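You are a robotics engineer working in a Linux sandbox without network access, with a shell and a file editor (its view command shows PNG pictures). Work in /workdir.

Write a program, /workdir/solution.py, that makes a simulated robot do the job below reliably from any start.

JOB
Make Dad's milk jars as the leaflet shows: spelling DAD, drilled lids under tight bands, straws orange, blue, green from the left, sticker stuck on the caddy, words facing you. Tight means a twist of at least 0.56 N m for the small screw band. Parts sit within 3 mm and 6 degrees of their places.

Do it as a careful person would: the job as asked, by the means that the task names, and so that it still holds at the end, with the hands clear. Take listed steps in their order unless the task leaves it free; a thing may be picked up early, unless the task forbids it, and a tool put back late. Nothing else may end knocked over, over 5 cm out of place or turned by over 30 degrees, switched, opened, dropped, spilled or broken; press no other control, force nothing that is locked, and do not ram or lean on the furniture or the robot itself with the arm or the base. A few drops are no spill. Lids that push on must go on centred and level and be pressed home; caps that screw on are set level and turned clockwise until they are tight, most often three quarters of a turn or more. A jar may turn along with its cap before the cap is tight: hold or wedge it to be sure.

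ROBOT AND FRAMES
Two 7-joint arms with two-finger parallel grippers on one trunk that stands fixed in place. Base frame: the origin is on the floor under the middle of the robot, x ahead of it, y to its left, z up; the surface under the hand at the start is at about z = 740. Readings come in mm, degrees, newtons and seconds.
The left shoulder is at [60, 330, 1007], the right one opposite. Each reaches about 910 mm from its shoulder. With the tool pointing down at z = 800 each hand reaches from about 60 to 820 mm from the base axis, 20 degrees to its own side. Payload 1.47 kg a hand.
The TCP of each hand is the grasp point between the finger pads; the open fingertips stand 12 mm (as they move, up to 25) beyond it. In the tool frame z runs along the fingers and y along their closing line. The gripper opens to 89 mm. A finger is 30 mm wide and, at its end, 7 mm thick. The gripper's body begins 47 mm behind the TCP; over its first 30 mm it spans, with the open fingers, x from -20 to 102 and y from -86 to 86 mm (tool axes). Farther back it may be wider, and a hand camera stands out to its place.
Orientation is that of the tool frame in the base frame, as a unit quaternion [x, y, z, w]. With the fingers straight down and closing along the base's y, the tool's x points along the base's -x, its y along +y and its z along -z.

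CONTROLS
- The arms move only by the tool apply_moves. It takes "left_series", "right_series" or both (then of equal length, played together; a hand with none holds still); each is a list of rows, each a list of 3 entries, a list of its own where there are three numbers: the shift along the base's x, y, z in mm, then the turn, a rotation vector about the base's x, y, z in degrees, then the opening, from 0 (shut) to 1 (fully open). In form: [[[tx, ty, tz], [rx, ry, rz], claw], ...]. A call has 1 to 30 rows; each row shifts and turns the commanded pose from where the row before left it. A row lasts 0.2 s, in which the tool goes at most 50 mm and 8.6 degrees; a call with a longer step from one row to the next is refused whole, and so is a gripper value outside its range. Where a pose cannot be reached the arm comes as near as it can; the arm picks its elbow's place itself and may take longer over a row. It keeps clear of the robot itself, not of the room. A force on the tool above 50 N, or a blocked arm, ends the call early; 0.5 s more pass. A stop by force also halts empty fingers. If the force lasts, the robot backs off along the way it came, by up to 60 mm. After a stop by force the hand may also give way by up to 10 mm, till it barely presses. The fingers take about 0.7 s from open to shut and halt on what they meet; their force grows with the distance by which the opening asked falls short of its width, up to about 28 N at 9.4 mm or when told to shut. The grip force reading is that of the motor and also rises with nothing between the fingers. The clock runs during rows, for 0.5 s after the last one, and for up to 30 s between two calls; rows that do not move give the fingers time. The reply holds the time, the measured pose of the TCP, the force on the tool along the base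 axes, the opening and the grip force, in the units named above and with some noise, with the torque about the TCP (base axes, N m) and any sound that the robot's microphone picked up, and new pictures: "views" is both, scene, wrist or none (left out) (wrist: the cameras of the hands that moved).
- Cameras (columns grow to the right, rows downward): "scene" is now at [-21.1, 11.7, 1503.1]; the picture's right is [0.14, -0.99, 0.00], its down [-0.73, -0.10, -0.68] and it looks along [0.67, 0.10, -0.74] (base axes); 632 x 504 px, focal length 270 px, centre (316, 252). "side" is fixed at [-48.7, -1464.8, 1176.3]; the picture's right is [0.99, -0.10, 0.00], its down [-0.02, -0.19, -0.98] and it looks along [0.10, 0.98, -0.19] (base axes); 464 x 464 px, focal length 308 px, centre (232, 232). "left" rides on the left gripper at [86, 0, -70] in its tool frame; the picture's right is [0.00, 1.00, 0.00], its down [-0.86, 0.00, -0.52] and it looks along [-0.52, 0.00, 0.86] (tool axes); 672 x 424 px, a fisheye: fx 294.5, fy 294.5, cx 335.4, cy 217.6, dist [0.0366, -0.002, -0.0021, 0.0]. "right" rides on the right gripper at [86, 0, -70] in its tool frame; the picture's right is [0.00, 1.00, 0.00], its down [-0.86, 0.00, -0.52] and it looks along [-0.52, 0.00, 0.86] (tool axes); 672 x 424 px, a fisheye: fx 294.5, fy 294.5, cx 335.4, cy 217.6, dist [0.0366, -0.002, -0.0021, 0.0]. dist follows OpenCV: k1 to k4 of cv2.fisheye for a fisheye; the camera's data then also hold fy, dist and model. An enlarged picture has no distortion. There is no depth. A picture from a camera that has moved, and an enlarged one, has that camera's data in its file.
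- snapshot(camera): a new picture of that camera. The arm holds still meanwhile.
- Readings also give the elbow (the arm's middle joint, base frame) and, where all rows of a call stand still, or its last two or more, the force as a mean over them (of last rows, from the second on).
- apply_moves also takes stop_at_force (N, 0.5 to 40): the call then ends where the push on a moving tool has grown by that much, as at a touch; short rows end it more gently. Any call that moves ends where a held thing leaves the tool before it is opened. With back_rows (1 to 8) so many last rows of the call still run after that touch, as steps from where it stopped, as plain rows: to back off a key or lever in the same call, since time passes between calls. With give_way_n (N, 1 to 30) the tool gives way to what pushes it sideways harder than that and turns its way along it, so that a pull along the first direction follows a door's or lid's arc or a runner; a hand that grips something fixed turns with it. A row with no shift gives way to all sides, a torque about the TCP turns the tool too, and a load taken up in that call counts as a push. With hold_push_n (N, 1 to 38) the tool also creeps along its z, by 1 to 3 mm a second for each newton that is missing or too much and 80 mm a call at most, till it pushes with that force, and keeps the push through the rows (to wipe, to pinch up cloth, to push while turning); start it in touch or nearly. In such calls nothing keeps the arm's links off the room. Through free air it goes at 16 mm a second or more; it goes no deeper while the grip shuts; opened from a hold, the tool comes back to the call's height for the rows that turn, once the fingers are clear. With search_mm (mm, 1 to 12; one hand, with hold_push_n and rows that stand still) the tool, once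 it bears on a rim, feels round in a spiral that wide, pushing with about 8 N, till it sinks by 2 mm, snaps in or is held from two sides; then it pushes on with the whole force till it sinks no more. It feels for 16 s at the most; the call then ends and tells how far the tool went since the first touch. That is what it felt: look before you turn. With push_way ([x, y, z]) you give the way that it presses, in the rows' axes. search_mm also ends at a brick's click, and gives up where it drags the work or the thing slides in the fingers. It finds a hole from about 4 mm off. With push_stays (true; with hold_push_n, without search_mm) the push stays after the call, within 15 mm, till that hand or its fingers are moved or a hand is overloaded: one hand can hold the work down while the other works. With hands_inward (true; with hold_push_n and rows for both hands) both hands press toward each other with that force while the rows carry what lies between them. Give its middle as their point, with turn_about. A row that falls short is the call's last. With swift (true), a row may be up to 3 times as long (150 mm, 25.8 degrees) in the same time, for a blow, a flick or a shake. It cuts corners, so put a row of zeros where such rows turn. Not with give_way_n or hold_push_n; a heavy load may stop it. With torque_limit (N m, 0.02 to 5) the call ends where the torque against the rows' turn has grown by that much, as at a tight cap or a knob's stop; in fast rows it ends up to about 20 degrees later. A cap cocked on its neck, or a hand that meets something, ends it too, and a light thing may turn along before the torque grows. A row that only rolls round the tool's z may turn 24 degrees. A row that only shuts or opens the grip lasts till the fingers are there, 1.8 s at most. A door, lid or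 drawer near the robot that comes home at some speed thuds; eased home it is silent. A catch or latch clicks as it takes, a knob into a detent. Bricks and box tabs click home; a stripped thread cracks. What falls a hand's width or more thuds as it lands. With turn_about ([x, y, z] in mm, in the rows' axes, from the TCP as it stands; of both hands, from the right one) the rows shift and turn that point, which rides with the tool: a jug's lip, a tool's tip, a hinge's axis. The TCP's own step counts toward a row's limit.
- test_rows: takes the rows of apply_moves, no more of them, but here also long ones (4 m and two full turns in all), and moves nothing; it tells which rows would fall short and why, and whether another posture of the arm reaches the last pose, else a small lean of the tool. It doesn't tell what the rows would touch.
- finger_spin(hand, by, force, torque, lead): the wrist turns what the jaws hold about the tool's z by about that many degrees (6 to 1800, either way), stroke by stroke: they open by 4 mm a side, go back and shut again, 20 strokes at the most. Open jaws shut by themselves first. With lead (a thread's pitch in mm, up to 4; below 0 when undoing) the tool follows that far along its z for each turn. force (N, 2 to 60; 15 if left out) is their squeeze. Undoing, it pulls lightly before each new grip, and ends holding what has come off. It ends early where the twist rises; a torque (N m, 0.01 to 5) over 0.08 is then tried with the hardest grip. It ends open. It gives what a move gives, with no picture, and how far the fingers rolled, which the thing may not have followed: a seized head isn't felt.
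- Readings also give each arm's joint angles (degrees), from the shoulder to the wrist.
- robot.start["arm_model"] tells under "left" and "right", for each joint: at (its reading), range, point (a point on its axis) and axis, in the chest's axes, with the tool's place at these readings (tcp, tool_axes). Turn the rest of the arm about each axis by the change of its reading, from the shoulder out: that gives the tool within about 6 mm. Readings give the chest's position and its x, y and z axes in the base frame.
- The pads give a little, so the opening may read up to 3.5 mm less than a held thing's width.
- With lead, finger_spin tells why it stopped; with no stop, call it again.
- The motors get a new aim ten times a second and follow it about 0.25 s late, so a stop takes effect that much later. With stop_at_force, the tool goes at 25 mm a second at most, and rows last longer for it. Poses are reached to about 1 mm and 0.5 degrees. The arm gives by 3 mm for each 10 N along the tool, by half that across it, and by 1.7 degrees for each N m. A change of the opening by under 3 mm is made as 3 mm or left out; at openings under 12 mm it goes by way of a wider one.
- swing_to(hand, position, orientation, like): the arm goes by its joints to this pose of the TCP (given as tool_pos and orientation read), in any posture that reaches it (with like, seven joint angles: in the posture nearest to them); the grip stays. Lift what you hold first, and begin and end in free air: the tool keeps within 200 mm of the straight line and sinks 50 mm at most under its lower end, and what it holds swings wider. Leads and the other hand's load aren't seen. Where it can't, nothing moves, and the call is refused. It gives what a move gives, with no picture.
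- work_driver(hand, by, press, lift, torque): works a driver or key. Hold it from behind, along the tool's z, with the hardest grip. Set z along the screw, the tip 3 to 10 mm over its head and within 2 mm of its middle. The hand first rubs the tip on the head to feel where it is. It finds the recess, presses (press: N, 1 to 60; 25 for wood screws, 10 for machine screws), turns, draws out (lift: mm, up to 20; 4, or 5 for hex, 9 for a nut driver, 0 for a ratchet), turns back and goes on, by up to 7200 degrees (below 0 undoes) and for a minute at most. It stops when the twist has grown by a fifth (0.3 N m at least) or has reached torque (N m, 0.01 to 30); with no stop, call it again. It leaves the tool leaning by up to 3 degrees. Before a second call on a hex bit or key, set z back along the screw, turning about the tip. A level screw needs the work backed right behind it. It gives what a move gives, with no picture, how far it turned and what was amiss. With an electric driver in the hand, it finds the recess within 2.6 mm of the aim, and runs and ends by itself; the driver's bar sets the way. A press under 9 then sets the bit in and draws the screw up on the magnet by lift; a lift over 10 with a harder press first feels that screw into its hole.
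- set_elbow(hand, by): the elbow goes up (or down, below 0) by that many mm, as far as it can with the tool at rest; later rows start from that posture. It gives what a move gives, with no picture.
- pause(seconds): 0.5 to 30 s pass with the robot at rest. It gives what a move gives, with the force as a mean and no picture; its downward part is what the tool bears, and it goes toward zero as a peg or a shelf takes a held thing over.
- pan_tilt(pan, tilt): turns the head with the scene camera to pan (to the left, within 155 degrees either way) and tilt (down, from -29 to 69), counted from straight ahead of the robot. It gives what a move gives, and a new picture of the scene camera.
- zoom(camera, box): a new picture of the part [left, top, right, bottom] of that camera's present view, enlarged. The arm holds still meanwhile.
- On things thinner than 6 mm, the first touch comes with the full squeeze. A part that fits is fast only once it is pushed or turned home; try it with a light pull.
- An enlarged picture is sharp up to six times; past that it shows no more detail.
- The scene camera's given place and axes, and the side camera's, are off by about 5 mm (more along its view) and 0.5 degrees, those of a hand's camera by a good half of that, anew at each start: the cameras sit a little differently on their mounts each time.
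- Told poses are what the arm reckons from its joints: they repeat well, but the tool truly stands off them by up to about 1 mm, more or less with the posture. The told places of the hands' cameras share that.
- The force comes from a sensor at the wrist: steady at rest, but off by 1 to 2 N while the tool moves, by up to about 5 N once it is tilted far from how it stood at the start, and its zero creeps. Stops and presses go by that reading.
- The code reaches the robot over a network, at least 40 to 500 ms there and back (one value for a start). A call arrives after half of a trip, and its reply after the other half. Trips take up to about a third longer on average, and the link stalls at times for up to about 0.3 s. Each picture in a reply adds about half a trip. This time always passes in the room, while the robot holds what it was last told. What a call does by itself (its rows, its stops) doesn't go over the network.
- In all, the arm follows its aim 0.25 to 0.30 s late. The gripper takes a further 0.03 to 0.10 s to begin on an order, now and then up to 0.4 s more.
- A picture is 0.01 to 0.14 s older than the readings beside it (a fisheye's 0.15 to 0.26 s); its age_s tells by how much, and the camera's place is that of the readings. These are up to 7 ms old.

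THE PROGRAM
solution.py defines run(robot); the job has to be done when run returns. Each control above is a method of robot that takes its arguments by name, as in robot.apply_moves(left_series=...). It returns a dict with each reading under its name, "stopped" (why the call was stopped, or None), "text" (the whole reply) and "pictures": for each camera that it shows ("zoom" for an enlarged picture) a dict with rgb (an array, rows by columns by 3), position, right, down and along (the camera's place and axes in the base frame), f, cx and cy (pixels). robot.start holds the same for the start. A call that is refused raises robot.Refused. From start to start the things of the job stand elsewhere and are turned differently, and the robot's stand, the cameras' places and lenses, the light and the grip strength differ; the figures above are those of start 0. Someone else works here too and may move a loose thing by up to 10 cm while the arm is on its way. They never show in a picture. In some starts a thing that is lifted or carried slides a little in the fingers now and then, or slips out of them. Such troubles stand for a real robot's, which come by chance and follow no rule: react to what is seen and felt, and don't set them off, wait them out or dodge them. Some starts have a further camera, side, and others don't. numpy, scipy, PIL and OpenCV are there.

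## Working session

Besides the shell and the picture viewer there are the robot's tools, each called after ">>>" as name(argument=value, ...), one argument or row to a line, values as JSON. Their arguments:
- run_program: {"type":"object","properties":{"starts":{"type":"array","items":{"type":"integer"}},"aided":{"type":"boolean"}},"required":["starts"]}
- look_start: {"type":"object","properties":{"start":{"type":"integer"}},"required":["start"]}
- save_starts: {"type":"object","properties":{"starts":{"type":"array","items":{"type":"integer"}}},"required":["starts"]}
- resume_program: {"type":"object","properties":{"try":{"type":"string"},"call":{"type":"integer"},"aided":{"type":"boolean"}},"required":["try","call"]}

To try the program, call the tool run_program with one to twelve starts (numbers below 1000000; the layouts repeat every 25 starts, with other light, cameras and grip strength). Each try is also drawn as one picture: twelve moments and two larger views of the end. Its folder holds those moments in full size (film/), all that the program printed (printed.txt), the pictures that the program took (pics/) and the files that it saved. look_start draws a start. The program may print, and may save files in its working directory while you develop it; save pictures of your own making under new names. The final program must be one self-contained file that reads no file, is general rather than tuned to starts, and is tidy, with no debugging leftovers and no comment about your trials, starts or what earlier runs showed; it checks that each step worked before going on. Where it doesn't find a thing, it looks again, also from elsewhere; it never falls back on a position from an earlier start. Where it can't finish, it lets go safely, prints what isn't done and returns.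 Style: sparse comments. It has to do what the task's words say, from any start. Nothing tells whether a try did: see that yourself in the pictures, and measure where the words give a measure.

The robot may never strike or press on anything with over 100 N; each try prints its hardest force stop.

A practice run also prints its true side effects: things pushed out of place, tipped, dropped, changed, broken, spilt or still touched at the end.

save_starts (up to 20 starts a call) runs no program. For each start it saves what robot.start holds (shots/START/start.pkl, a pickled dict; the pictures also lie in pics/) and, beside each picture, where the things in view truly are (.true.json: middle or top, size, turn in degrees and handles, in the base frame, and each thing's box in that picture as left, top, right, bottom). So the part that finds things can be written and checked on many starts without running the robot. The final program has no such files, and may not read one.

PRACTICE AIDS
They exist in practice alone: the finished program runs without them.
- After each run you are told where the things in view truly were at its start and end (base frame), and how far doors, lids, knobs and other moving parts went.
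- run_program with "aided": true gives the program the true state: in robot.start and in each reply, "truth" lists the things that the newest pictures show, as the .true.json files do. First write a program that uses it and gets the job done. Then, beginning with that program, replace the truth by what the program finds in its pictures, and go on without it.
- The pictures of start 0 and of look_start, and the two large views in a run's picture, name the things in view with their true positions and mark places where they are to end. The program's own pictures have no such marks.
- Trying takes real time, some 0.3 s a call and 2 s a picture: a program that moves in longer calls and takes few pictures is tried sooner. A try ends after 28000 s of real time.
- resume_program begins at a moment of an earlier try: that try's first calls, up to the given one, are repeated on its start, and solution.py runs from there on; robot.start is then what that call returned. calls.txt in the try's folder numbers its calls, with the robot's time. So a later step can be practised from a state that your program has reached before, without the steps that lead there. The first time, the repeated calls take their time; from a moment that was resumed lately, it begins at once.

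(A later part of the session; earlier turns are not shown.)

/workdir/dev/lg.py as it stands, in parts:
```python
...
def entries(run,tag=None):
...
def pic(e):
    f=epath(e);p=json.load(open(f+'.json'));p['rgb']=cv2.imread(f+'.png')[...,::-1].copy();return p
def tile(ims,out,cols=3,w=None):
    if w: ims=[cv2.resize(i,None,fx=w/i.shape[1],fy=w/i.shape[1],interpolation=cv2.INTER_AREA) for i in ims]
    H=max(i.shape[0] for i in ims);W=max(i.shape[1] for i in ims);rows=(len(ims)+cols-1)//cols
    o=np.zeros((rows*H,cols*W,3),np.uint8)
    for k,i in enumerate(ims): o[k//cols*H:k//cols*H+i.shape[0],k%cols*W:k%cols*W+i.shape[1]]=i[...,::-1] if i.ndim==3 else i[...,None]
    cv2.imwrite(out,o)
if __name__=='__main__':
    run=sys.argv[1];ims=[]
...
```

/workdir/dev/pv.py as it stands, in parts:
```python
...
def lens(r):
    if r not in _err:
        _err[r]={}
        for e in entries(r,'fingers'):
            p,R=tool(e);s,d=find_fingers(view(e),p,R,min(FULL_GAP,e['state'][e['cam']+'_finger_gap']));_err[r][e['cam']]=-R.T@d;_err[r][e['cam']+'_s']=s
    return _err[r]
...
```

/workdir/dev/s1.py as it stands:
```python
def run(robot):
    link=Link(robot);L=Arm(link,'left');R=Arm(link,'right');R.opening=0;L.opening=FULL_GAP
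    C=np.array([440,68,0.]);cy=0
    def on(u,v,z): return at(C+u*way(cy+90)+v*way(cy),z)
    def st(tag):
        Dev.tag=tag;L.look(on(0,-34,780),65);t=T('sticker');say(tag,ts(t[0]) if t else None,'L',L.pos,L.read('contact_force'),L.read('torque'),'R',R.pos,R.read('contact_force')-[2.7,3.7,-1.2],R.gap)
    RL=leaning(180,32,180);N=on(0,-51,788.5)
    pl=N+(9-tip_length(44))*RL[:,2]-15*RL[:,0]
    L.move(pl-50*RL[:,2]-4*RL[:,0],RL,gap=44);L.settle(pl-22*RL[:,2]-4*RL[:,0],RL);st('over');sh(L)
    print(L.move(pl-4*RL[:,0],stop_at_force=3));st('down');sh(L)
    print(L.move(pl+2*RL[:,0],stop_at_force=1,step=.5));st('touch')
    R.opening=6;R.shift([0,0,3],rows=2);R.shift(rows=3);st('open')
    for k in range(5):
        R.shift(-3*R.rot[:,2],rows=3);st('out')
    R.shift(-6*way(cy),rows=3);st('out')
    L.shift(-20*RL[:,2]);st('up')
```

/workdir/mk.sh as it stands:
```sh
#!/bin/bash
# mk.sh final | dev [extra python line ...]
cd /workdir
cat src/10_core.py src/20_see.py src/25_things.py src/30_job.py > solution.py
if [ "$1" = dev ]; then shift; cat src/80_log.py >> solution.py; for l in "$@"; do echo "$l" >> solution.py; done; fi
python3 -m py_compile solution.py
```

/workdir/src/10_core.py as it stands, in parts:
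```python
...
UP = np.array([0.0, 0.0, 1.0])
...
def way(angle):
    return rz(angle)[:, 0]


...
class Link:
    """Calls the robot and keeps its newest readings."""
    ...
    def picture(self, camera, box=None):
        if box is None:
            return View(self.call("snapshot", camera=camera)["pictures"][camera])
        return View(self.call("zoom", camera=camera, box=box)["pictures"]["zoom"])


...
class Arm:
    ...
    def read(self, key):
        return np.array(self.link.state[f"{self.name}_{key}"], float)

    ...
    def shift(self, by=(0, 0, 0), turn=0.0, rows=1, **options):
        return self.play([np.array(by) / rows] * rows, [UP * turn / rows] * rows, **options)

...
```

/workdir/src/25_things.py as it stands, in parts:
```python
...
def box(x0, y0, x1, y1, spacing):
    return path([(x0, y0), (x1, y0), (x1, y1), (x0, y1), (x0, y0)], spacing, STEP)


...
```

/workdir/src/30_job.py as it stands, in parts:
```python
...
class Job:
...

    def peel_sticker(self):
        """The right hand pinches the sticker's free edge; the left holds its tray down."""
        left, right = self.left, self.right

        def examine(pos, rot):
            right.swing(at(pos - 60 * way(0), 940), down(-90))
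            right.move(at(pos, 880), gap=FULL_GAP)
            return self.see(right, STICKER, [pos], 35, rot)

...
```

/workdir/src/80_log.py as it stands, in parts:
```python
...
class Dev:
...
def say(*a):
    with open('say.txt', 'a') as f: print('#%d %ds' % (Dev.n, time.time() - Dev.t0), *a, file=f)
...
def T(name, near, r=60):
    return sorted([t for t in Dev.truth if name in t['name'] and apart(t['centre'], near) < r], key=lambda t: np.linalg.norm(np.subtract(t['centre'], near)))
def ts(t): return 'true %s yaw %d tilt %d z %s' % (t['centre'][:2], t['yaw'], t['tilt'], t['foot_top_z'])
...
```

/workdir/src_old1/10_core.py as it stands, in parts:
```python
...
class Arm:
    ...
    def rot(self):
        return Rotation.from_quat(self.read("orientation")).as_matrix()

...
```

View /workdir/pics/m.png

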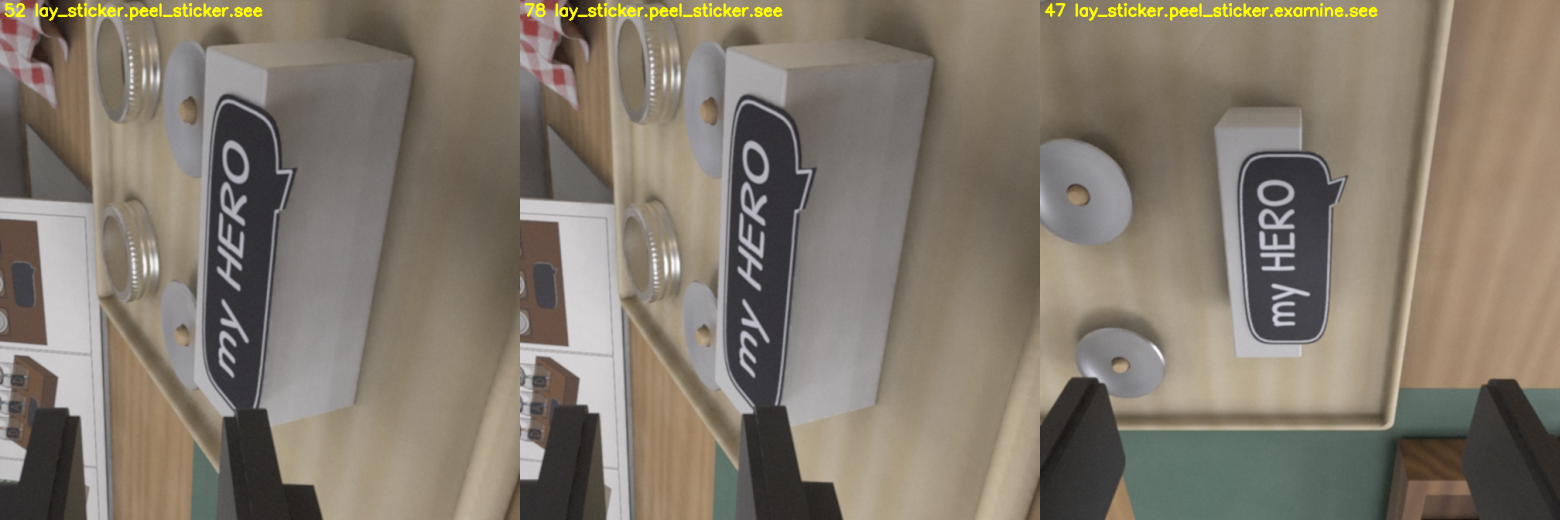

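```bash
cd /workdir && for s in 36 46 41; do echo "== $s"; sed -n '/===== laying the sticker/,/===== jar 1/p' runs/040_start$s/say.txt | cut -c1-200 | sed 's/lay_sticker/L/; s/peel_sticker/P/; s/stopped in row/stop/; s/ (.* hand).*//' ; done
```

```text
== 36
#40 79s ===== laying the sticker time 72.1
#43 83s survey sticker 0.81(569,-250) 0.44(748,-73) 0.43(822,175) 0.43(813,74) 0.43(714,303) 0.42(749,122)
#47 90s L.P.examine.see sticker 0.81 [ 572.29 -253.32  786.29] yaw -89.9 tilt 0.0 true [571.0, -254.0] yaw -90 tilt 0 z [786.0, 787.0]
#52 98s L.P.see sticker 0.49 [ 572.12 -253.19  786.53] yaw -90.0 tilt 0.0 true [571.0, -254.0] yaw -90 tilt 0 z [786.0, 787.0]
#57 114s    L.P left [572.1, -170.1, 774.3] F [-0.4, 0.3, 0.6] T [-0.02, -0.07, 0.02] gap 0.0 stop 8
#58 135s    L.P left [571.4, -169.5, 774.3] F [-1.5, -0.2, 18.6] T [-0.1, -0.05, 0.04] gap 0.0 
#59 138s L.P.see sticker 0.49 [ 571.98 -253.21  786.5 ] yaw -90.0 tilt 0.0 true [571.0, -254.0] yaw -90 tilt 0 z [786.0, 787.0]
#66 201s    L.P right [540.4, -248.2, 796.8] F [0.7, -0.5, 0.7] T [0.11, 0.1, 0.07] gap 24.2 
#79 310s L.see caddy 0.80 [427.81  -5.3  773.77] yaw -0.4 tilt 0.0 true [429.0, -5.0] yaw -90 tilt 0 z [740.0, 774.0]
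#81 315s L.see sticker 0.71 [391.78  -6.13 791.87] yaw -91.1 tilt 20.1 true [392.0, -6.0] yaw -91 tilt 22 z [785.0, 800.0]
#90 333s L.see sticker 0.73 [392.78  -4.72 784.28] yaw -90.6 tilt 21.9 true [393.0, -5.0] yaw -90 tilt 22 z [777.0, 793.0]
#99 347s L.see sticker 0.73 [393.69  -4.77 785.49] yaw -90.7 tilt 22.2 true [394.0, -5.0] yaw -90 tilt 22 z [778.0, 795.0]
#105 362s    L left [368.8, 1.9, 810.7] F [-0.3, -0.2, 0.1] T [0.02, -0.06, -0.01] gap 38.2 
#106 367s    L left [372.3, 2.4, 809.3] F [-0.6, -0.2, 0.1] T [0.02, -0.06, -0.01] gap 38.2 stop 13
#116 389s ===== pressing the sticker on time 205.4
#119 394s    press_sticker left [393.5, -5.1, 798.7] F [-0.4, 0.2, 0.9] T [-0.04, -0.09, 0.0] gap 0.0 stop 6
#120 399s    press_sticker left [393.4, -5.2, 798.4] F [-6.4, 6.9, 29.8] T [0.1, 0.16, -0.02] gap 0.0 
#124 407s    press_sticker left [394.0, 22.5, 798.6] F [-0.4, 0.2, 0.8] T [-0.03, -0.06, 0.0] gap 0.0 stop 6
#125 413s    press_sticker left [393.9, 22.5, 798.1] F [-5.6, 5.1, 27.5] T [0.08, 0.14, -0.04] gap 0.0 
#129 421s    press_sticker left [393.7, -33.2, 798.6] F [-0.4, 0.4, 0.6] T [-0.06, -0.08, 0.0] gap 0.0 stop 6
#130 426s    press_sticker left [393.7, -33.3, 798.1] F [-6.0, 7.1, 28.4] T [0.11, 0.1, 0.01] gap 0.0 
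#135 434s press_sticker.see caddy 0.84 [427.87  -5.83 773.51] yaw -0.4 tilt 0.0 true [429.0, -5.0] yaw -90 tilt 0 z [740.0, 774.0]
#136 436s press_sticker.see sticker 0.80 [397.96  -5.79 773.67] yaw -87.2 tilt 0.0 true [399.0, -5.0] yaw -87 tilt 0 z [774.0, 775.0]
#136 436s ===== jar 1 time 237.3
== 46
#40 75s ===== laying the sticker time 67.4
#43 79s survey sticker 0.82(559,-269) 0.47(697,367) 0.47(698,286) 0.47(447,43) 0.44(820,142) 0.44(808,43)
#47 85s L.P.examine.see sticker 0.85 [ 571.   -260.73  785.93] yaw -89.7 tilt 0.0 true [570.0, -260.0] yaw -90 tilt 0 z [786.0, 787.0]
#52 93s L.P.see sticker 0.46 [ 571.48 -259.57  784.98] yaw -89.4 tilt 0.0 true [570.0, -260.0] yaw -90 tilt 0 z [786.0, 787.0]
#57 110s    L.P left [571.6, -176.2, 774.5] F [-0.8, 0.4, 1.1] T [0.05, -0.04, -0.01] gap 0.0 stop 8
#58 132s    L.P left [571.1, -175.7, 774.4] F [-0.5, 0.0, 18.8] T [0.01, -0.04, -0.02] gap 0.0 
#59 135s L.P.see sticker 0.47 [ 571.52 -259.59  784.89] yaw -89.5 tilt 0.0 true [570.0, -261.0] yaw -90 tilt 0 z [786.0, 787.0]
#62 176s    L.P right [541.4, -255.7, 796.2] F [-1.0, 0.8, 0.1] T [-0.04, -0.05, -0.1] gap 23.5 
#75 267s L.see caddy 0.85 [427.5   -4.77 774.03] yaw -0.0 tilt 0.0 true [428.0, -5.0] yaw -90 tilt 0 z [740.0, 774.0]
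#77 270s L.see sticker 0.72 [393.58  -6.05 793.01] yaw -90.7 tilt 20.3 true [393.0, -7.0] yaw -90 tilt 22 z [786.0, 801.0]
#82 278s L.see sticker 0.73 [392.31  -4.66 784.27] yaw -90.2 tilt 22.1 true [392.0, -6.0] yaw -90 tilt 22 z [777.0, 793.0]
#85 283s L.see sticker 0.73 [393.29  -4.54 785.18] yaw -89.7 tilt 22.3 true [394.0, -5.0] yaw -89 tilt 22 z [778.0, 794.0]
#91 298s    L left [368.2, 0.4, 810.9] F [-0.2, 0.3, 0.2] T [-0.01, -0.03, 0.01] gap 38.8 
#92 304s    L left [371.6, 0.6, 808.7] F [-0.8, 0.2, 0.1] T [0.0, -0.03, 0.01] gap 38.8 stop 14
#102 325s ===== pressing the sticker on time 174.7
#105 330s    press_sticker left [393.5, -4.7, 798.9] F [-0.2, 0.6, 0.8] T [-0.11, -0.02, -0.02] gap 0.0 stop 6
#106 334s    press_sticker left [393.3, -4.7, 798.6] F [-5.9, 6.3, 27.7] T [0.03, 0.22, -0.07] gap 0.0 
#110 340s    press_sticker left [393.5, 23.4, 799.0] F [-0.1, 0.7, 0.9] T [-0.08, 0.01, -0.02] gap 0.0 stop 6
#111 345s    press_sticker left [393.5, 23.4, 798.5] F [-7.0, 7.0, 28.6] T [0.07, 0.28, -0.02] gap 0.0 
#115 352s    press_sticker left [393.3, -33.5, 798.9] F [-0.2, 0.4, 0.7] T [-0.07, -0.03, -0.01] gap 0.0 stop 6
#116 356s    press_sticker left [393.2, -33.3, 798.4] F [-4.2, 6.0, 27.0] T [0.04, 0.25, -0.07] gap 0.0 
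#121 364s press_sticker.see caddy 0.86 [427.59  -4.88 773.9 ] yaw -0.0 tilt 0.0 true [428.0, -5.0] yaw -90 tilt 0 z [740.0, 774.0]
#122 365s press_sticker.see sticker 0.84 [392.55  -5.54 773.72] yaw -92.6 tilt 0.0 true [392.0, -6.0] yaw -93 tilt 0 z [774.0, 775.0]
#122 365s ===== jar 1 time 204.4
== 41
#40 73s ===== laying the sticker time 62.3
#43 76s survey sticker 0.82(573,-268) 0.44(756,-91) 0.44(825,40)
#47 81s L.P.examine.see sticker 0.79 [ 570.51 -260.16  785.98] yaw -90.2 tilt 0.0 true [570.0, -261.0] yaw -90 tilt 0 z [786.0, 787.0]
#52 88s L.P.see sticker 0.49 [ 571.05 -260.09  785.61] yaw -90.3 tilt 0.0 true [570.0, -261.0] yaw -90 tilt 0 z [786.0, 787.0]
#57 103s    L.P left [571.4, -176.5, 774.0] F [0.8, -0.1, 0.5] T [0.05, 0.1, -0.07] gap 0.0 stop 8
#58 123s    L.P left [571.0, -176.2, 773.9] F [-0.9, 1.1, 19.0] T [0.05, 0.13, -0.07] gap 0.0 
#59 124s L.P.see sticker 0.49 [ 571.03 -260.13  785.53] yaw -90.3 tilt 0.0 true [570.0, -261.0] yaw -90 tilt 0 z [786.0, 787.0]
#67 166s    L.P right [540.2, -255.3, 796.0] F [-0.1, -0.4, 0.0] T [0.03, -0.01, 0.07] gap 23.5 
#80 260s L.see caddy 0.83 [428.16  -4.83 773.42] yaw -0.2 tilt 0.0 true [427.0, -5.0] yaw -90 tilt 0 z [740.0, 774.0]
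#82 263s L.see sticker 0.72 [392.96  -7.34 792.87] yaw -90.5 tilt 20.4 true [391.0, -8.0] yaw -90 tilt 22 z [786.0, 801.0]
#85 267s L.see sticker 0.74 [393.2   -4.55 783.96] yaw -90.0 tilt 22.3 true [392.0, -6.0] yaw -89 tilt 22 z [777.0, 793.0]
#94 279s L.see sticker 0.75 [394.18  -4.65 785.13] yaw -89.9 tilt 22.6 true [393.0, -6.0] yaw -89 tilt 22 z [778.0, 795.0]
#100 291s    L left [369.9, 0.6, 811.0] F [0.4, -0.2, 0.6] T [0.01, 0.02, 0.01] gap 39.5 
#101 295s    L left [371.8, 0.8, 809.8] F [-0.5, 0.0, 0.9] T [0.0, 0.0, 0.02] gap 39.5 stop 11
#111 314s ===== pressing the sticker on time 159.5
#114 319s    press_sticker left [394.4, -4.5, 798.6] F [0.3, 0.0, 0.4] T [-0.01, 0.01, -0.01] gap 0.0 stop 6
#115 324s    press_sticker left [394.2, -4.4, 798.4] F [-5.1, 5.6, 27.2] T [0.13, 0.29, -0.05] gap 0.0 
#119 329s    press_sticker left [394.6, 23.0, 798.6] F [0.2, 0.4, 0.6] T [-0.04, 0.06, -0.01] gap 0.0 stop 6
#120 333s    press_sticker left [394.5, 23.0, 798.1] F [-5.0, 5.3, 27.9] T [0.08, 0.33, -0.02] gap 0.0 
#124 339s    press_sticker left [394.6, -33.4, 798.5] F [0.1, 0.2, 0.7] T [-0.04, 0.03, -0.01] gap 0.0 stop 6
#125 343s    press_sticker left [394.4, -33.3, 798.1] F [-5.0, 6.7, 28.6] T [0.14, 0.29, -0.05] gap 0.0 
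#130 349s press_sticker.see caddy 0.88 [428.01  -4.47 773.18] yaw -0.3 tilt 0.0 true [427.0, -5.0] yaw -90 tilt 0 z [740.0, 774.0]
#131 351s press_sticker.see sticker 0.82 [394.24  -5.6  773.53] yaw -88.5 tilt 0.0 true [393.0, -7.0] yaw -88 tilt 0 z [774.0, 775.0]
#131 351s ===== jar 1 time 185.2
```

```bash
cd /workdir && ls -lt --time-style=+%d_%H:%M dev src_old1 . | awk '{print $6,$7}' | head -150 | column -c 200; ls runs | tr '\n' ' '; cat rs.py
```

```text
003_start0 004_start3 005_start0 006_start0 007_start0 008_start0 009_start0 010_start0 011_start0 012_start0 013_start0 014_start0 015_start0 016_start0 017_start0 018_start0 019_start0 020_start1 021_start10 021_start6 022_start10 022_start6 023_start10 024_start10 025_start10 026_start10 027_start10 028_start10 029_start104 029_start112 030_start102 030_start105 030_start107 030_start111 030_start113 030_start114 030_start115 030_start118 030_start119 030_start120 030_start122 030_start124 031_start10 031_start6 032_start10 033_start10 033_start6 034_start10 035_start10 036_start10 037_start10 038_start10 039_start13 039_start19 039_start2 039_start7 040_start28 040_start31 040_start34 040_start36 040_start37 040_start41 040_start45 040_start46 #!/usr/bin/env python3
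# rs.py RUN:step[,RUN:step] [extra lines] -> dev build that resumes at these steps
import sys,json,subprocess,os
os.chdir('/workdir');R=[]
for spec in sys.argv[1].split(','):
    run,step=spec.split(':')
    st=[s for s in map(json.loads,open('runs/%s/state.jsonl'%run)) if s['step']==step][0]
    calls=[l.split() for l in open('runs/%s/calls.txt'%run)]
    st['time']=float([c for c in calls if c[0]==str(st['n'])][0][1]);R.append(st);print(run,step,'call',st['n'],'time',st['time'],st.get('t'))
subprocess.run(['./mk.sh','dev',"RESUME=r'''%s'''"%json.dumps(R)]+sys.argv[2:])bash: column: command not found
```

```bash
cd /workdir && for s in 36 46; do grep "lay_sticker \(apply\|pause\)" runs/040_start$s/moves.txt | tail -17 | cut -c1-230 | sed 's/lay_sticker apply_moves//; s/ j \[.*\]//'; echo; done
```

```text
#98 169.1 lay_sticker pause r  {'seconds': 0.5} -> [363.8, 1.4, 798.6] F [0.9, -0.4, 0.6] T [0.11, 0.09, 0.06] g 0.4 
#100 171.0  r n1 d[ 0.    0.   -4.19] r[0. 0. 0.] g0.0  -> [363.6, 1.7, 794.6] F [0.7, -0.5, 0.6] T [0.11, 0.07, 0.08] g 0.4 
#101 172.4 lay_sticker pause r  {'seconds': 0.5} -> [363.6, 1.6, 794.7] F [0.5, -0.4, 0.5] T [0.11, 0.05, 0.07] g 0.4 
#102 174.7  l n7 d[-32.13   4.04 -46.59] r[ 1.22 32.2  -4.6 ] g39.0  -> [395.0, -0.6, 853.4] F [-0.2, -0.4, 0.2] T [0.05, -0.06, -0.01] g 38.2 
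#103 175.9  l n1 d[-14.78   1.27 -23.75] r[-0.  0. -0.] g39.0  -> [380.9, 0.9, 830.3] F [-0.5, -0.1, 0.2] T [0.03, -0.08, -0.01] g 38.2 
#104 177.3 lay_sticker pause l  {'seconds': 0.5} -> [380.5, 0.9, 829.8] F [-0.3, -0.3, 0.2] T [0.04, -0.07, -0.02] g 38.2 
#105 180.1  l n9 d[-11.52   1.31 -18.79] r[0. 0. 0.] g39.0 {'stop_at_force': 3} -> [368.8, 1.9, 810.7] F [-0.3, -0.2, 0.1] T [0.02, -0.06, -0.01] g 38.2 
#106 183.7  l n17 d[ 4.65 -0.4  -2.91] r[0. 0. 0.] g39.0 {'stop_at_force': 1} -> [372.3, 2.4, 809.3] F [-0.6, -0.2, 0.1] T [0.02, -0.06, -0.01] g 38.2 stopped in row 13 (left 
#107 185.6  r n2 d[0. 0. 3.] r[0. 0. 0.] g6.0  -> [363.8, 1.4, 797.3] F [0.5, -0.3, 0.8] T [0.09, 0.09, 0.05] g 5.9 
#108 187.2  r n3 d[0. 0. 0.] r[0. 0. 0.] g6.0  -> [363.8, 1.4, 797.5] F [0.6, -0.2, 0.9] T [0.08, 0.1, 0.03] g 5.9 
#109 191.1  r n15 d[-13.91   0.03   5.61] r[0. 0. 0.] g6.0  -> [349.8, 1.4, 803.3] F [0.7, -0.4, 0.6] T [0.09, 0.07, 0.05] g 5.9 
#110 192.8  r n3 d[-6.    0.04  0.  ] r[0. 0. 0.] g6.0  -> [344.4, 1.1, 803.3] F [0.8, -0.4, 0.6] T [0.11, 0.08, 0.06] g 5.9 
#111 194.2  l n2 d[-5.07  0.43  3.18] r[0. 0. 0.] g39.0  -> [367.2, 2.3, 812.8] F [-0.3, -0.2, 0.1] T [0.03, -0.05, -0.02] g 38.2 
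#112 195.5  l n2 d[10.56 -0.9  16.96] r[0. 0. 0.] g39.0  -> [377.9, 2.3, 830.1] F [-0.3, -0.4, -0.1] T [0.04, -0.05, -0.04] g 38.2 
#113 198.0  l n7 d[ 80.43  52.56 100.56] r[ -1.04 -31.93   5.01] g39.0  -> [458.0, 54.0, 930.8] F [-0.3, 0.1, -0.1] T [-0.01, -0.06, -0.01] g 38.2 
#114 199.2  r n1 d[ 0.  0. 30.] r[0. 0. 0.] g6.0  -> [344.6, 0.8, 833.2] F [0.4, -0.5, 0.6] T [0.11, 0.05, 0.08] g 5.9 
#115 201.5  r n7 d[  93.22 -137.04   91.69] r[0. 0. 0.] g6.0  -> [436.9, -136.2, 925.2] F [1.1, -0.2, 0.9] T [0.08, 0.11, 0.02] g 5.9 

#84 140.4 lay_sticker pause r  {'seconds': 0.5} -> [365.0, -0.0, 797.6] F [-0.7, 0.7, -0.1] T [-0.04, -0.06, -0.1] g 0.5 
#86 142.0  r n1 d[ 0.    0.   -3.85] r[0. 0. 0.] g0.0  -> [365.1, 0.4, 794.0] F [-0.7, 0.8, 0.3] T [-0.04, 0.0, -0.1] g 0.5 
#87 143.3 lay_sticker pause r  {'seconds': 0.5} -> [365.1, 0.3, 793.9] F [-0.6, 0.8, 0.2] T [-0.05, 0.0, -0.1] g 0.5 
#88 145.5  l n7 d[-33.65   3.65 -46.37] r[ 1.18 31.86 -4.37] g39.0  -> [395.0, -1.5, 853.4] F [-0.3, 0.5, 0.3] T [-0.02, -0.05, 0.02] g 38.8 
#89 146.6  l n1 d[-14.79   1.17 -23.75] r[-0. -0.  0.] g39.0  -> [380.9, -0.3, 830.1] F [-0.1, 0.1, 0.6] T [0.01, -0.03, 0.0] g 38.8 
#90 147.9 lay_sticker pause l  {'seconds': 0.5} -> [380.7, 0.3, 829.4] F [-0.4, 0.4, 0.2] T [-0.02, -0.05, 0.02] g 38.8 
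#91 150.5  l n9 d[-11.86   0.64 -18.47] r[0. 0. 0.] g39.0 {'stop_at_force': 3} -> [368.2, 0.4, 810.9] F [-0.2, 0.3, 0.2] T [-0.01, -0.03, 0.01] g 38.8 
#92 154.2  l n17 d[ 4.65 -0.37 -2.91] r[0. 0. 0.] g39.0 {'stop_at_force': 1} -> [371.6, 0.6, 808.7] F [-0.8, 0.2, 0.1] T [0.0, -0.03, 0.01] g 38.8 stopped in row 14 (left hand
#93 156.0  r n2 d[0. 0. 3.] r[0. 0. 0.] g6.0  -> [365.4, 0.2, 797.0] F [-0.7, 1.1, -0.1] T [-0.06, -0.05, -0.15] g 5.5 
#94 157.4  r n3 d[0. 0. 0.] r[0. 0. 0.] g6.0  -> [365.4, 0.2, 796.9] F [-0.6, 1.0, -0.1] T [-0.05, -0.05, -0.14] g 5.5 
#95 161.2  r n15 d[-13.9   -0.11   5.64] r[0. 0. 0.] g6.0  -> [351.6, 0.2, 803.0] F [-0.5, 0.3, -0.1] T [-0.02, -0.05, -0.04] g 5.5 
#96 162.7  r n3 d[-6.  0.  0.] r[0. 0. 0.] g6.0  -> [346.3, 0.5, 802.7] F [-0.4, 0.7, -0.4] T [-0.03, -0.08, -0.09] g 5.5 
#97 163.9  l n2 d[-5.07  0.4   3.18] r[0. 0. 0.] g39.0  -> [366.8, 0.7, 812.2] F [-0.5, 0.2, 0.1] T [0.0, -0.05, 0.0] g 38.8 
#98 165.2  l n2 d[10.57 -0.84 16.96] r[0. 0. 0.] g39.0  -> [377.6, 0.7, 829.6] F [-0.3, 0.4, 0.0] T [-0.02, -0.01, 0.0] g 38.8 
#99 167.6  l n7 d[ 80.43  55.05 101.16] r[ -1.04 -31.8    4.17] g39.0  -> [457.6, 55.6, 930.8] F [-0.3, 0.5, 0.2] T [-0.08, -0.03, -0.02] g 38.8 
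#100 168.6  r n1 d[ 0.  0. 30.] r[0. 0. 0.] g6.0  -> [344.9, -0.3, 833.1] F [-0.9, 0.8, -0.5] T [-0.04, -0.14, -0.1] g 5.5 
#101 170.8  r n7 d[  92.25 -134.97   92.46] r[0. 0. 0.] g6.0  -> [438.1, -135.8, 926.0] F [-0.7, 0.6, -0.3] T [-0.04, -0.09, -0.08] g 5.5 
```

```bash
cd /workdir && ls -t dev | head -80 | tr '\n' ' '; echo; ls | tr '\n' ' '; cat dev/x1.py dev/x2.py 2>/dev/null | head -120; grep -h "press_sticker.see sticker\|press_sticker.see caddy" runs/039*/printed.txt runs/040*/say.txt | cut -c1-150
```

```text
u3.py ed.py u2.py x2.py u1.py t9.py x1.py t8.py t7.py t6.py t5.py t4.py lg.py t3.py pv.py t2.py cal.pkl cal.py t1.py post.py c1.py s1.py s2.py a1.py t.py e10.py e9.py e8.py lib0.py e7.py e6.py e5.py e4.py e3.py vz.py e2.py e1.py kin.py 
NOTES.md __pycache__ b.sh dev mk.sh mont.py pics rs.py runs shots solution.py src src_old1 start0 truth.py _mv = Arm.move
def _mv2(self, pos=None, rot=None, gap=None, step=45.0, **o):
    if self.holding and pos is not None and apart(pos, self.pos) > 100 and rot is None and self.name == 'left':
        p0 = self.pos
        for k in range(1, 9):
            _mv(self, p0 + (np.array(pos) - p0) * k / 8, step=step); self.look(self.pos, 70)
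            say('LEG', self.pos, self.gap, self.read('contact_force'), [ts(t) for t in T('mason', self.pos)])
        raise Trouble('end')
    return _mv(self, pos, rot, gap, step, **o)
Arm.move = _mv2
def run(robot):
    Dev.job = job = Job(robot)
    for arm, p in ((job.right, np.array([452., 68, 879])), (job.left, np.array([452., -70, 1000]))):
        job.left.park(); job.right.park()
        arm.swing(p + (0, 0, 60), down(90)); c = p + (0, 0, 60)
        def rep(tag):
            print(tag, '%.1f' % job.link.state['time'], arm.pos - c, Rotation.from_matrix(arm.rot @ down(90).T).as_rotvec(degrees=True), arm.read('joint angles'))
        rep('swing')
        for _ in range(3): job.link.call('pause', seconds=0.5); rep('pause')
        for d in ([0, 0, -50], [0, -70, 0], [0, 70, 0], [1, 0, 0], [1, 0, 0], [0, 1, 0], [0, 0, -10], [0, 0, 10]):
            c = c + d; arm.shift(d, rows=max(1, int(np.linalg.norm(d) / 10))); rep(str(d))
            for _ in range(6): job.link.call('pause', seconds=0.5); rep('   pause')
        for _ in range(8): job.link.call('pause', seconds=2); rep('   pause2')
        for _ in range(8): arm.shift(rows=1); rep('   still')
        for _ in range(20): c = c + (0, 0, -1); arm.shift(-UP); rep('   creep')
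#133 347s press_sticker.see caddy 0.86 [427.37  -4.84 773.72] yaw -0.2 tilt 0.0 true [428.0, -6.0] yaw -90 tilt 0 z [740.0, 774.0]
#134 348s press_sticker.see sticker 0.84 [395.81  -4.91 773.54] yaw -87.4 tilt 0.0 true [396.0, -6.0] yaw -87 tilt 0 z [774.0, 775.0]
#142 425s press_sticker.see caddy 0.88 [426.36  -6.35 774.04] yaw 0.2 tilt 0.0 true [428.0, -7.0] yaw -90 tilt 0 z [740.0, 774.0]
#143 426s press_sticker.see sticker 0.82 [393.57  -7.65 774.46] yaw -87.8 tilt 0.0 true [395.0, -8.0] yaw -88 tilt 0 z [774.0, 775.0]
#121 373s press_sticker.see caddy 0.87 [428.78  -5.66 773.52] yaw -0.1 tilt 0.0 true [428.0, -7.0] yaw -90 tilt 0 z [740.0, 774.0]
#122 375s press_sticker.see sticker 0.83 [397.01  -6.31 773.43] yaw -89.4 tilt 0.0 true [396.0, -8.0] yaw -89 tilt 0 z [774.0, 775.0]
#121 369s press_sticker.see caddy 0.86 [428.57  -5.05 774.24] yaw -0.4 tilt 0.0 true [428.0, -5.0] yaw -90 tilt 0 z [740.0, 774.0]
#122 370s press_sticker.see sticker 0.83 [396.77  -4.89 774.36] yaw -89.0 tilt 0.0 true [396.0, -6.0] yaw -89 tilt 0 z [774.0, 775.0]
#129 354s press_sticker.see caddy 0.83 [429.27  -6.4  773.72] yaw 0.1 tilt 0.0 true [428.0, -6.0] yaw -90 tilt 0 z [740.0, 774.0]
#130 356s press_sticker.see sticker 0.79 [394.97  -7.01 774.09] yaw -88.3 tilt 0.0 true [393.0, -7.0] yaw -88 tilt 0 z [774.0, 775.0]
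#143 352s press_sticker.see caddy 0.87 [427.46  -5.33 773.82] yaw 0.1 tilt 0.0 true [428.0, -6.0] yaw -90 tilt 0 z [740.0, 774.0]
#144 353s press_sticker.see sticker 0.82 [392.77  -6.2  773.87] yaw -88.1 tilt 0.0 true [393.0, -6.0] yaw -88 tilt 0 z [774.0, 775.0]
#135 434s press_sticker.see caddy 0.84 [427.87  -5.83 773.51] yaw -0.4 tilt 0.0 true [429.0, -5.0] yaw -90 tilt 0 z [740.0, 774.0]
#136 436s press_sticker.see sticker 0.80 [397.96  -5.79 773.67] yaw -87.2 tilt 0.0 true [399.0, -5.0] yaw -87 tilt 0 z [774.0, 775.0]
#127 358s press_sticker.see caddy 0.86 [429.45  -4.61 773.83] yaw 0.3 tilt 0.0 true [429.0, -5.0] yaw -90 tilt 0 z [740.0, 774.0]
#128 359s press_sticker.see sticker 0.83 [395.58  -5.55 773.91] yaw -88.6 tilt 0.0 true [395.0, -6.0] yaw -89 tilt 0 z [774.0, 775.0]
#130 349s press_sticker.see caddy 0.88 [428.01  -4.47 773.18] yaw -0.3 tilt 0.0 true [427.0, -5.0] yaw -90 tilt 0 z [740.0, 774.0]
#131 351s press_sticker.see sticker 0.82 [394.24  -5.6  773.53] yaw -88.5 tilt 0.0 true [393.0, -7.0] yaw -88 tilt 0 z [774.0, 775.0]
#130 430s press_sticker.see caddy 0.87 [429.23  -1.89 773.45] yaw -0.0 tilt 0.0 true [428.0, -3.0] yaw -90 tilt 0 z [740.0, 774.0]
#131 432s press_sticker.see sticker 0.83 [394.92  -3.24 773.47] yaw -89.2 tilt 0.0 true [394.0, -5.0] yaw -90 tilt 0 z [774.0, 775.0]
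#121 364s press_sticker.see caddy 0.86 [427.59  -4.88 773.9 ] yaw -0.0 tilt 0.0 true [428.0, -5.0] yaw -90 tilt 0 z [740.0, 774.0]
#122 365s press_sticker.see sticker 0.84 [392.55  -5.54 773.72] yaw -92.6 tilt 0.0 true [392.0, -6.0] yaw -93 tilt 0 z [774.0, 775.0]
```

```bash
cd /workdir; grep -n "def \|^#" dev/s1.py dev/s2.py | head -30; sed -n 1,200p dev/s2.py | cut -c1-200
```

```text
dev/s1.py:1:def run(robot):
dev/s1.py:4:    def on(u,v,z): return at(C+u*way(cy+90)+v*way(cy),z)
dev/s1.py:5:    def st(tag):
dev/s2.py:1:def run(robot):
dev/s2.py:4:    def on(u,v,z): return at(C+u*way(cy+90)+v*way(cy),z)
dev/s2.py:5:    def st(tag):
def run(robot):
    link=Link(robot);L=Arm(link,'left');R=Arm(link,'right');R.opening=6;L.opening=44
    C=np.array([440,68,0.]);cy=0
    def on(u,v,z): return at(C+u*way(cy+90)+v*way(cy),z)
    def st(tag):
        Dev.tag=tag;L.look(on(0,-34,780),65);t=T('sticker');say(tag,ts(t[0]) if t else None,'L',L.pos,L.read('contact_force'),L.read('torque'))
    R.shift([-10,-40,60],rows=5)
    for f in (3,8):
        pl=on(0,-36,774+tip_length(44))
        L.settle(pl+[0,0,8],down(0));L.move(pl-[0,0,3],stop_at_force=1.5)
        L.shift(rows=5,hold_push_n=f);st('push')
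        L.shift([4,0,0],rows=8,hold_push_n=f);st('slide')
        L.shift(turn=-4,rows=8,hold_push_n=f);st('turn')
        L.shift([0,0,12]);st('up')
```

```bash
cd /workdir && cat > dev/x3.py <<'E'
def run(robot):
    link = Link(robot); L, R = Arm(link, 'left'), Arm(link, 'right'); R.opening = 0; L.opening = 39
    class J: left = L; right = R
    Dev.job = J
    c = np.array([394., -5, 780])
    def st(tag):
        v = link.picture('left', L.lens.box(L.rot.T @ (c - L.pos), 60)); t = T('sticker', c)
        say(tag, ts(t[0]) if t else None, 'L', L.pos, L.read('contact_force'), 'R', R.pos, R.read('contact_force'), R.gap)
    st('start')
    R.opening = 6
    R.shift(3 * UP, rows=2); R.shift(rows=3); st('open')
    for k in range(8):
        R.shift(-2 * R.rot[:, 2], rows=2); st('back %d' % k)
    R.shift(-6 * way(0), rows=3); st('away')
    L.shift(-6 * L.rot[:, 0], rows=2); st('left off')
E
./mk.sh dev "$(cat dev/x3.py)"; sed -n '105,108p' runs/040_start36/calls.txt | cut -c1-200
```

```text
105 180.1 s apply_moves
106 183.7 s apply_moves
107 185.6 s apply_moves
108 187.2 s apply_moves
```

>>> resume_program(
  try="040_start36",
  call=106,
  aided=true,
)

```text
start 36: the program ran to its end; ended at 210 s after 26 calls; force stops 0; side effects: none; picture: runs/041_start36/film.png
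truly, at the start (base frame, mm): oak jar caddy middle [559.0, 34.0, 757.0], turned -169.0 degrees; small mason jar middle [595.0, 320.0, 793.0], turned -90.0 degrees; small drilled lid middle [662.0, -179.0, 759.0], turned -90.0 degrees; striped straw middle [760.0, 300.0, 825.0], turned -90.0 degrees; small mason jar middle [610.0, 227.0, 793.0], turned -90.0 degrees; small drilled lid middle [662.0, -271.0, 759.0], turned -90.0 degrees; striped straw middle [760.0, 420.0, 825.0], turned -90.0 degrees; small mason jar middle [572.0, 497.0, 787.0], turned -1.0 degrees; small drilled lid middle [661.0, -363.0, 759.0], turned -90.0 degrees; striped straw middle [760.0, 360.0, 825.0], turned -90.0 degrees; speech bubble sticker middle [571.0, -254.0, 786.0], turned -90.0 degrees; small screw band middle [749.0, -179.0, 753.0], turned -90.0 degrees; small screw band middle [748.0, -363.0, 753.0], turned -90.0 degrees; small screw band middle [749.0, -271.0, 753.0], turned -90.0 degrees; lid tray middle [657.0, -274.0, 763.0], turned -90.0 degrees
truly, at the end (base frame, mm): oak jar caddy middle [429.0, -5.0, 757.0], turned -90.0 degrees; small mason jar middle [595.0, 320.0, 793.0], turned -90.0 degrees; small drilled lid middle [662.0, -179.0, 759.0], turned -90.0 degrees; small mason jar middle [610.0, 227.0, 793.0], turned -90.0 degrees; small drilled lid middle [662.0, -271.0, 759.0], turned -90.0 degrees; small mason jar middle [572.0, 497.0, 787.0], turned -1.0 degrees; small drilled lid middle [661.0, -363.0, 759.0], turned -90.0 degrees; speech bubble sticker middle [398.0, -5.0, 775.0], turned -88.0 degrees; small screw band middle [749.0, -179.0, 753.0], turned -90.0 degrees; small screw band middle [748.0, -363.0, 753.0], turned -90.0 degrees; small screw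 band middle [749.0, -271.0, 753.0], turned -90.0 degrees; lid tray middle [657.0, -274.0, 763.0], turned -90.0 degrees
```

```bash
cd /workdir && cut -c1-220 runs/041_start36/say.txt; python3 dev/lg.py 041_start36 4 400 :0,1,2,3,4,5,6,7,8,9,10,11 2>&1 | tail -3; python3 - <<'E'
exec(open('/workdir/dev/lg.py').read().split("if __name__")[0])
E=entries('041_start36')
ims=[]
for e in E[2:]:
    im=pic(e)['rgb'];im=(255*(im/255.)**.75).astype(np.uint8);cv2.putText(im,'%d'%(e['n']),(5,20),0,.7,(255,255,0),2);ims.append(im)
tile(ims,'/workdir/pics/m.png',4,400)
E
```

```text
#3 319s start true [394.0, -5.0] yaw -90 tilt 22 z [774.0, 790.0] L [372.5   2.5 809.3] [-0.6 -0.2  0.1] R [363.7   1.4 794.6] [ 0.9 -0.4  0.7] 0.4
#6 326s open true [398.0, -5.0] yaw -89 tilt 21 z [774.0, 789.0] L [372.5   2.5 809.3] [-0.3 -0.4  0.1] R [363.7   1.4 797.6] [ 0.7 -0.6  0.7] 5.9
#8 329s back 0 true [397.0, -5.0] yaw -90 tilt 22 z [774.0, 789.0] L [372.5   2.5 809.3] [-0.2 -0.3  0.1] R [361.85   1.4  798.35] [ 0.6 -0.4  0.7] 5.9
#10 333s back 1 true [397.0, -5.0] yaw -90 tilt 21 z [774.0, 789.0] L [372.5   2.5 809.3] [-0.2 -0.3  0.1] R [359.99   1.41 799.1 ] [ 0.7 -0.5  0.5] 5.9
#12 336s back 2 true [398.0, -5.0] yaw -88 tilt 3 z [774.0, 777.0] L [372.5   2.5 809.3] [-0.3 -0.3  0. ] R [358.14   1.41 799.84] [ 0.7 -0.4  0.6] 5.9
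#14 338s back 3 true [398.0, -5.0] yaw -88 tilt 3 z [774.0, 777.0] L [372.5   2.5 809.3] [-0.3 -0.3  0. ] R [356.28   1.42 800.59] [ 0.8 -0.3  0.7] 5.9
#16 340s back 4 true [398.0, -5.0] yaw -88 tilt 3 z [774.0, 777.0] L [372.5   2.5 809.3] [-0.1 -0.3  0. ] R [354.43   1.42 801.34] [ 0.7 -0.5  0.5] 5.9
#18 343s back 5 true [398.0, -5.0] yaw -88 tilt 3 z [774.0, 777.0] L [372.5   2.5 809.3] [-0.2 -0.3  0. ] R [352.57   1.42 802.09] [ 0.7 -0.4  0.8] 5.9
#20 345s back 6 true [398.0, -5.0] yaw -88 tilt 3 z [774.0, 777.0] L [372.5   2.5 809.3] [-0.2 -0.3  0. ] R [350.72   1.43 802.84] [ 0.8 -0.3  0.8] 5.9
#22 347s back 7 true [398.0, -5.0] yaw -88 tilt 3 z [774.0, 777.0] L [372.5   2.5 809.3] [-0.3 -0.2  0. ] R [348.86   1.43 803.59] [ 0.7 -0.4  0.9] 5.9
#24 349s away true [398.0, -5.0] yaw -88 tilt 3 z [774.0, 777.0] L [372.5   2.5 809.3] [-0.3 -0.3  0. ] R [342.86   1.43 803.59] [ 0.8 -0.5  0.7] 5.9
#26 351s left off true [398.0, -5.0] yaw -88 tilt 3 z [774.0, 777.0] L [367.43   2.95 812.48] [-0.2 -0.2 -0.1] R [342.86   1.43 803.59] [ 0.7 -0.2  0.7] 5.9
```

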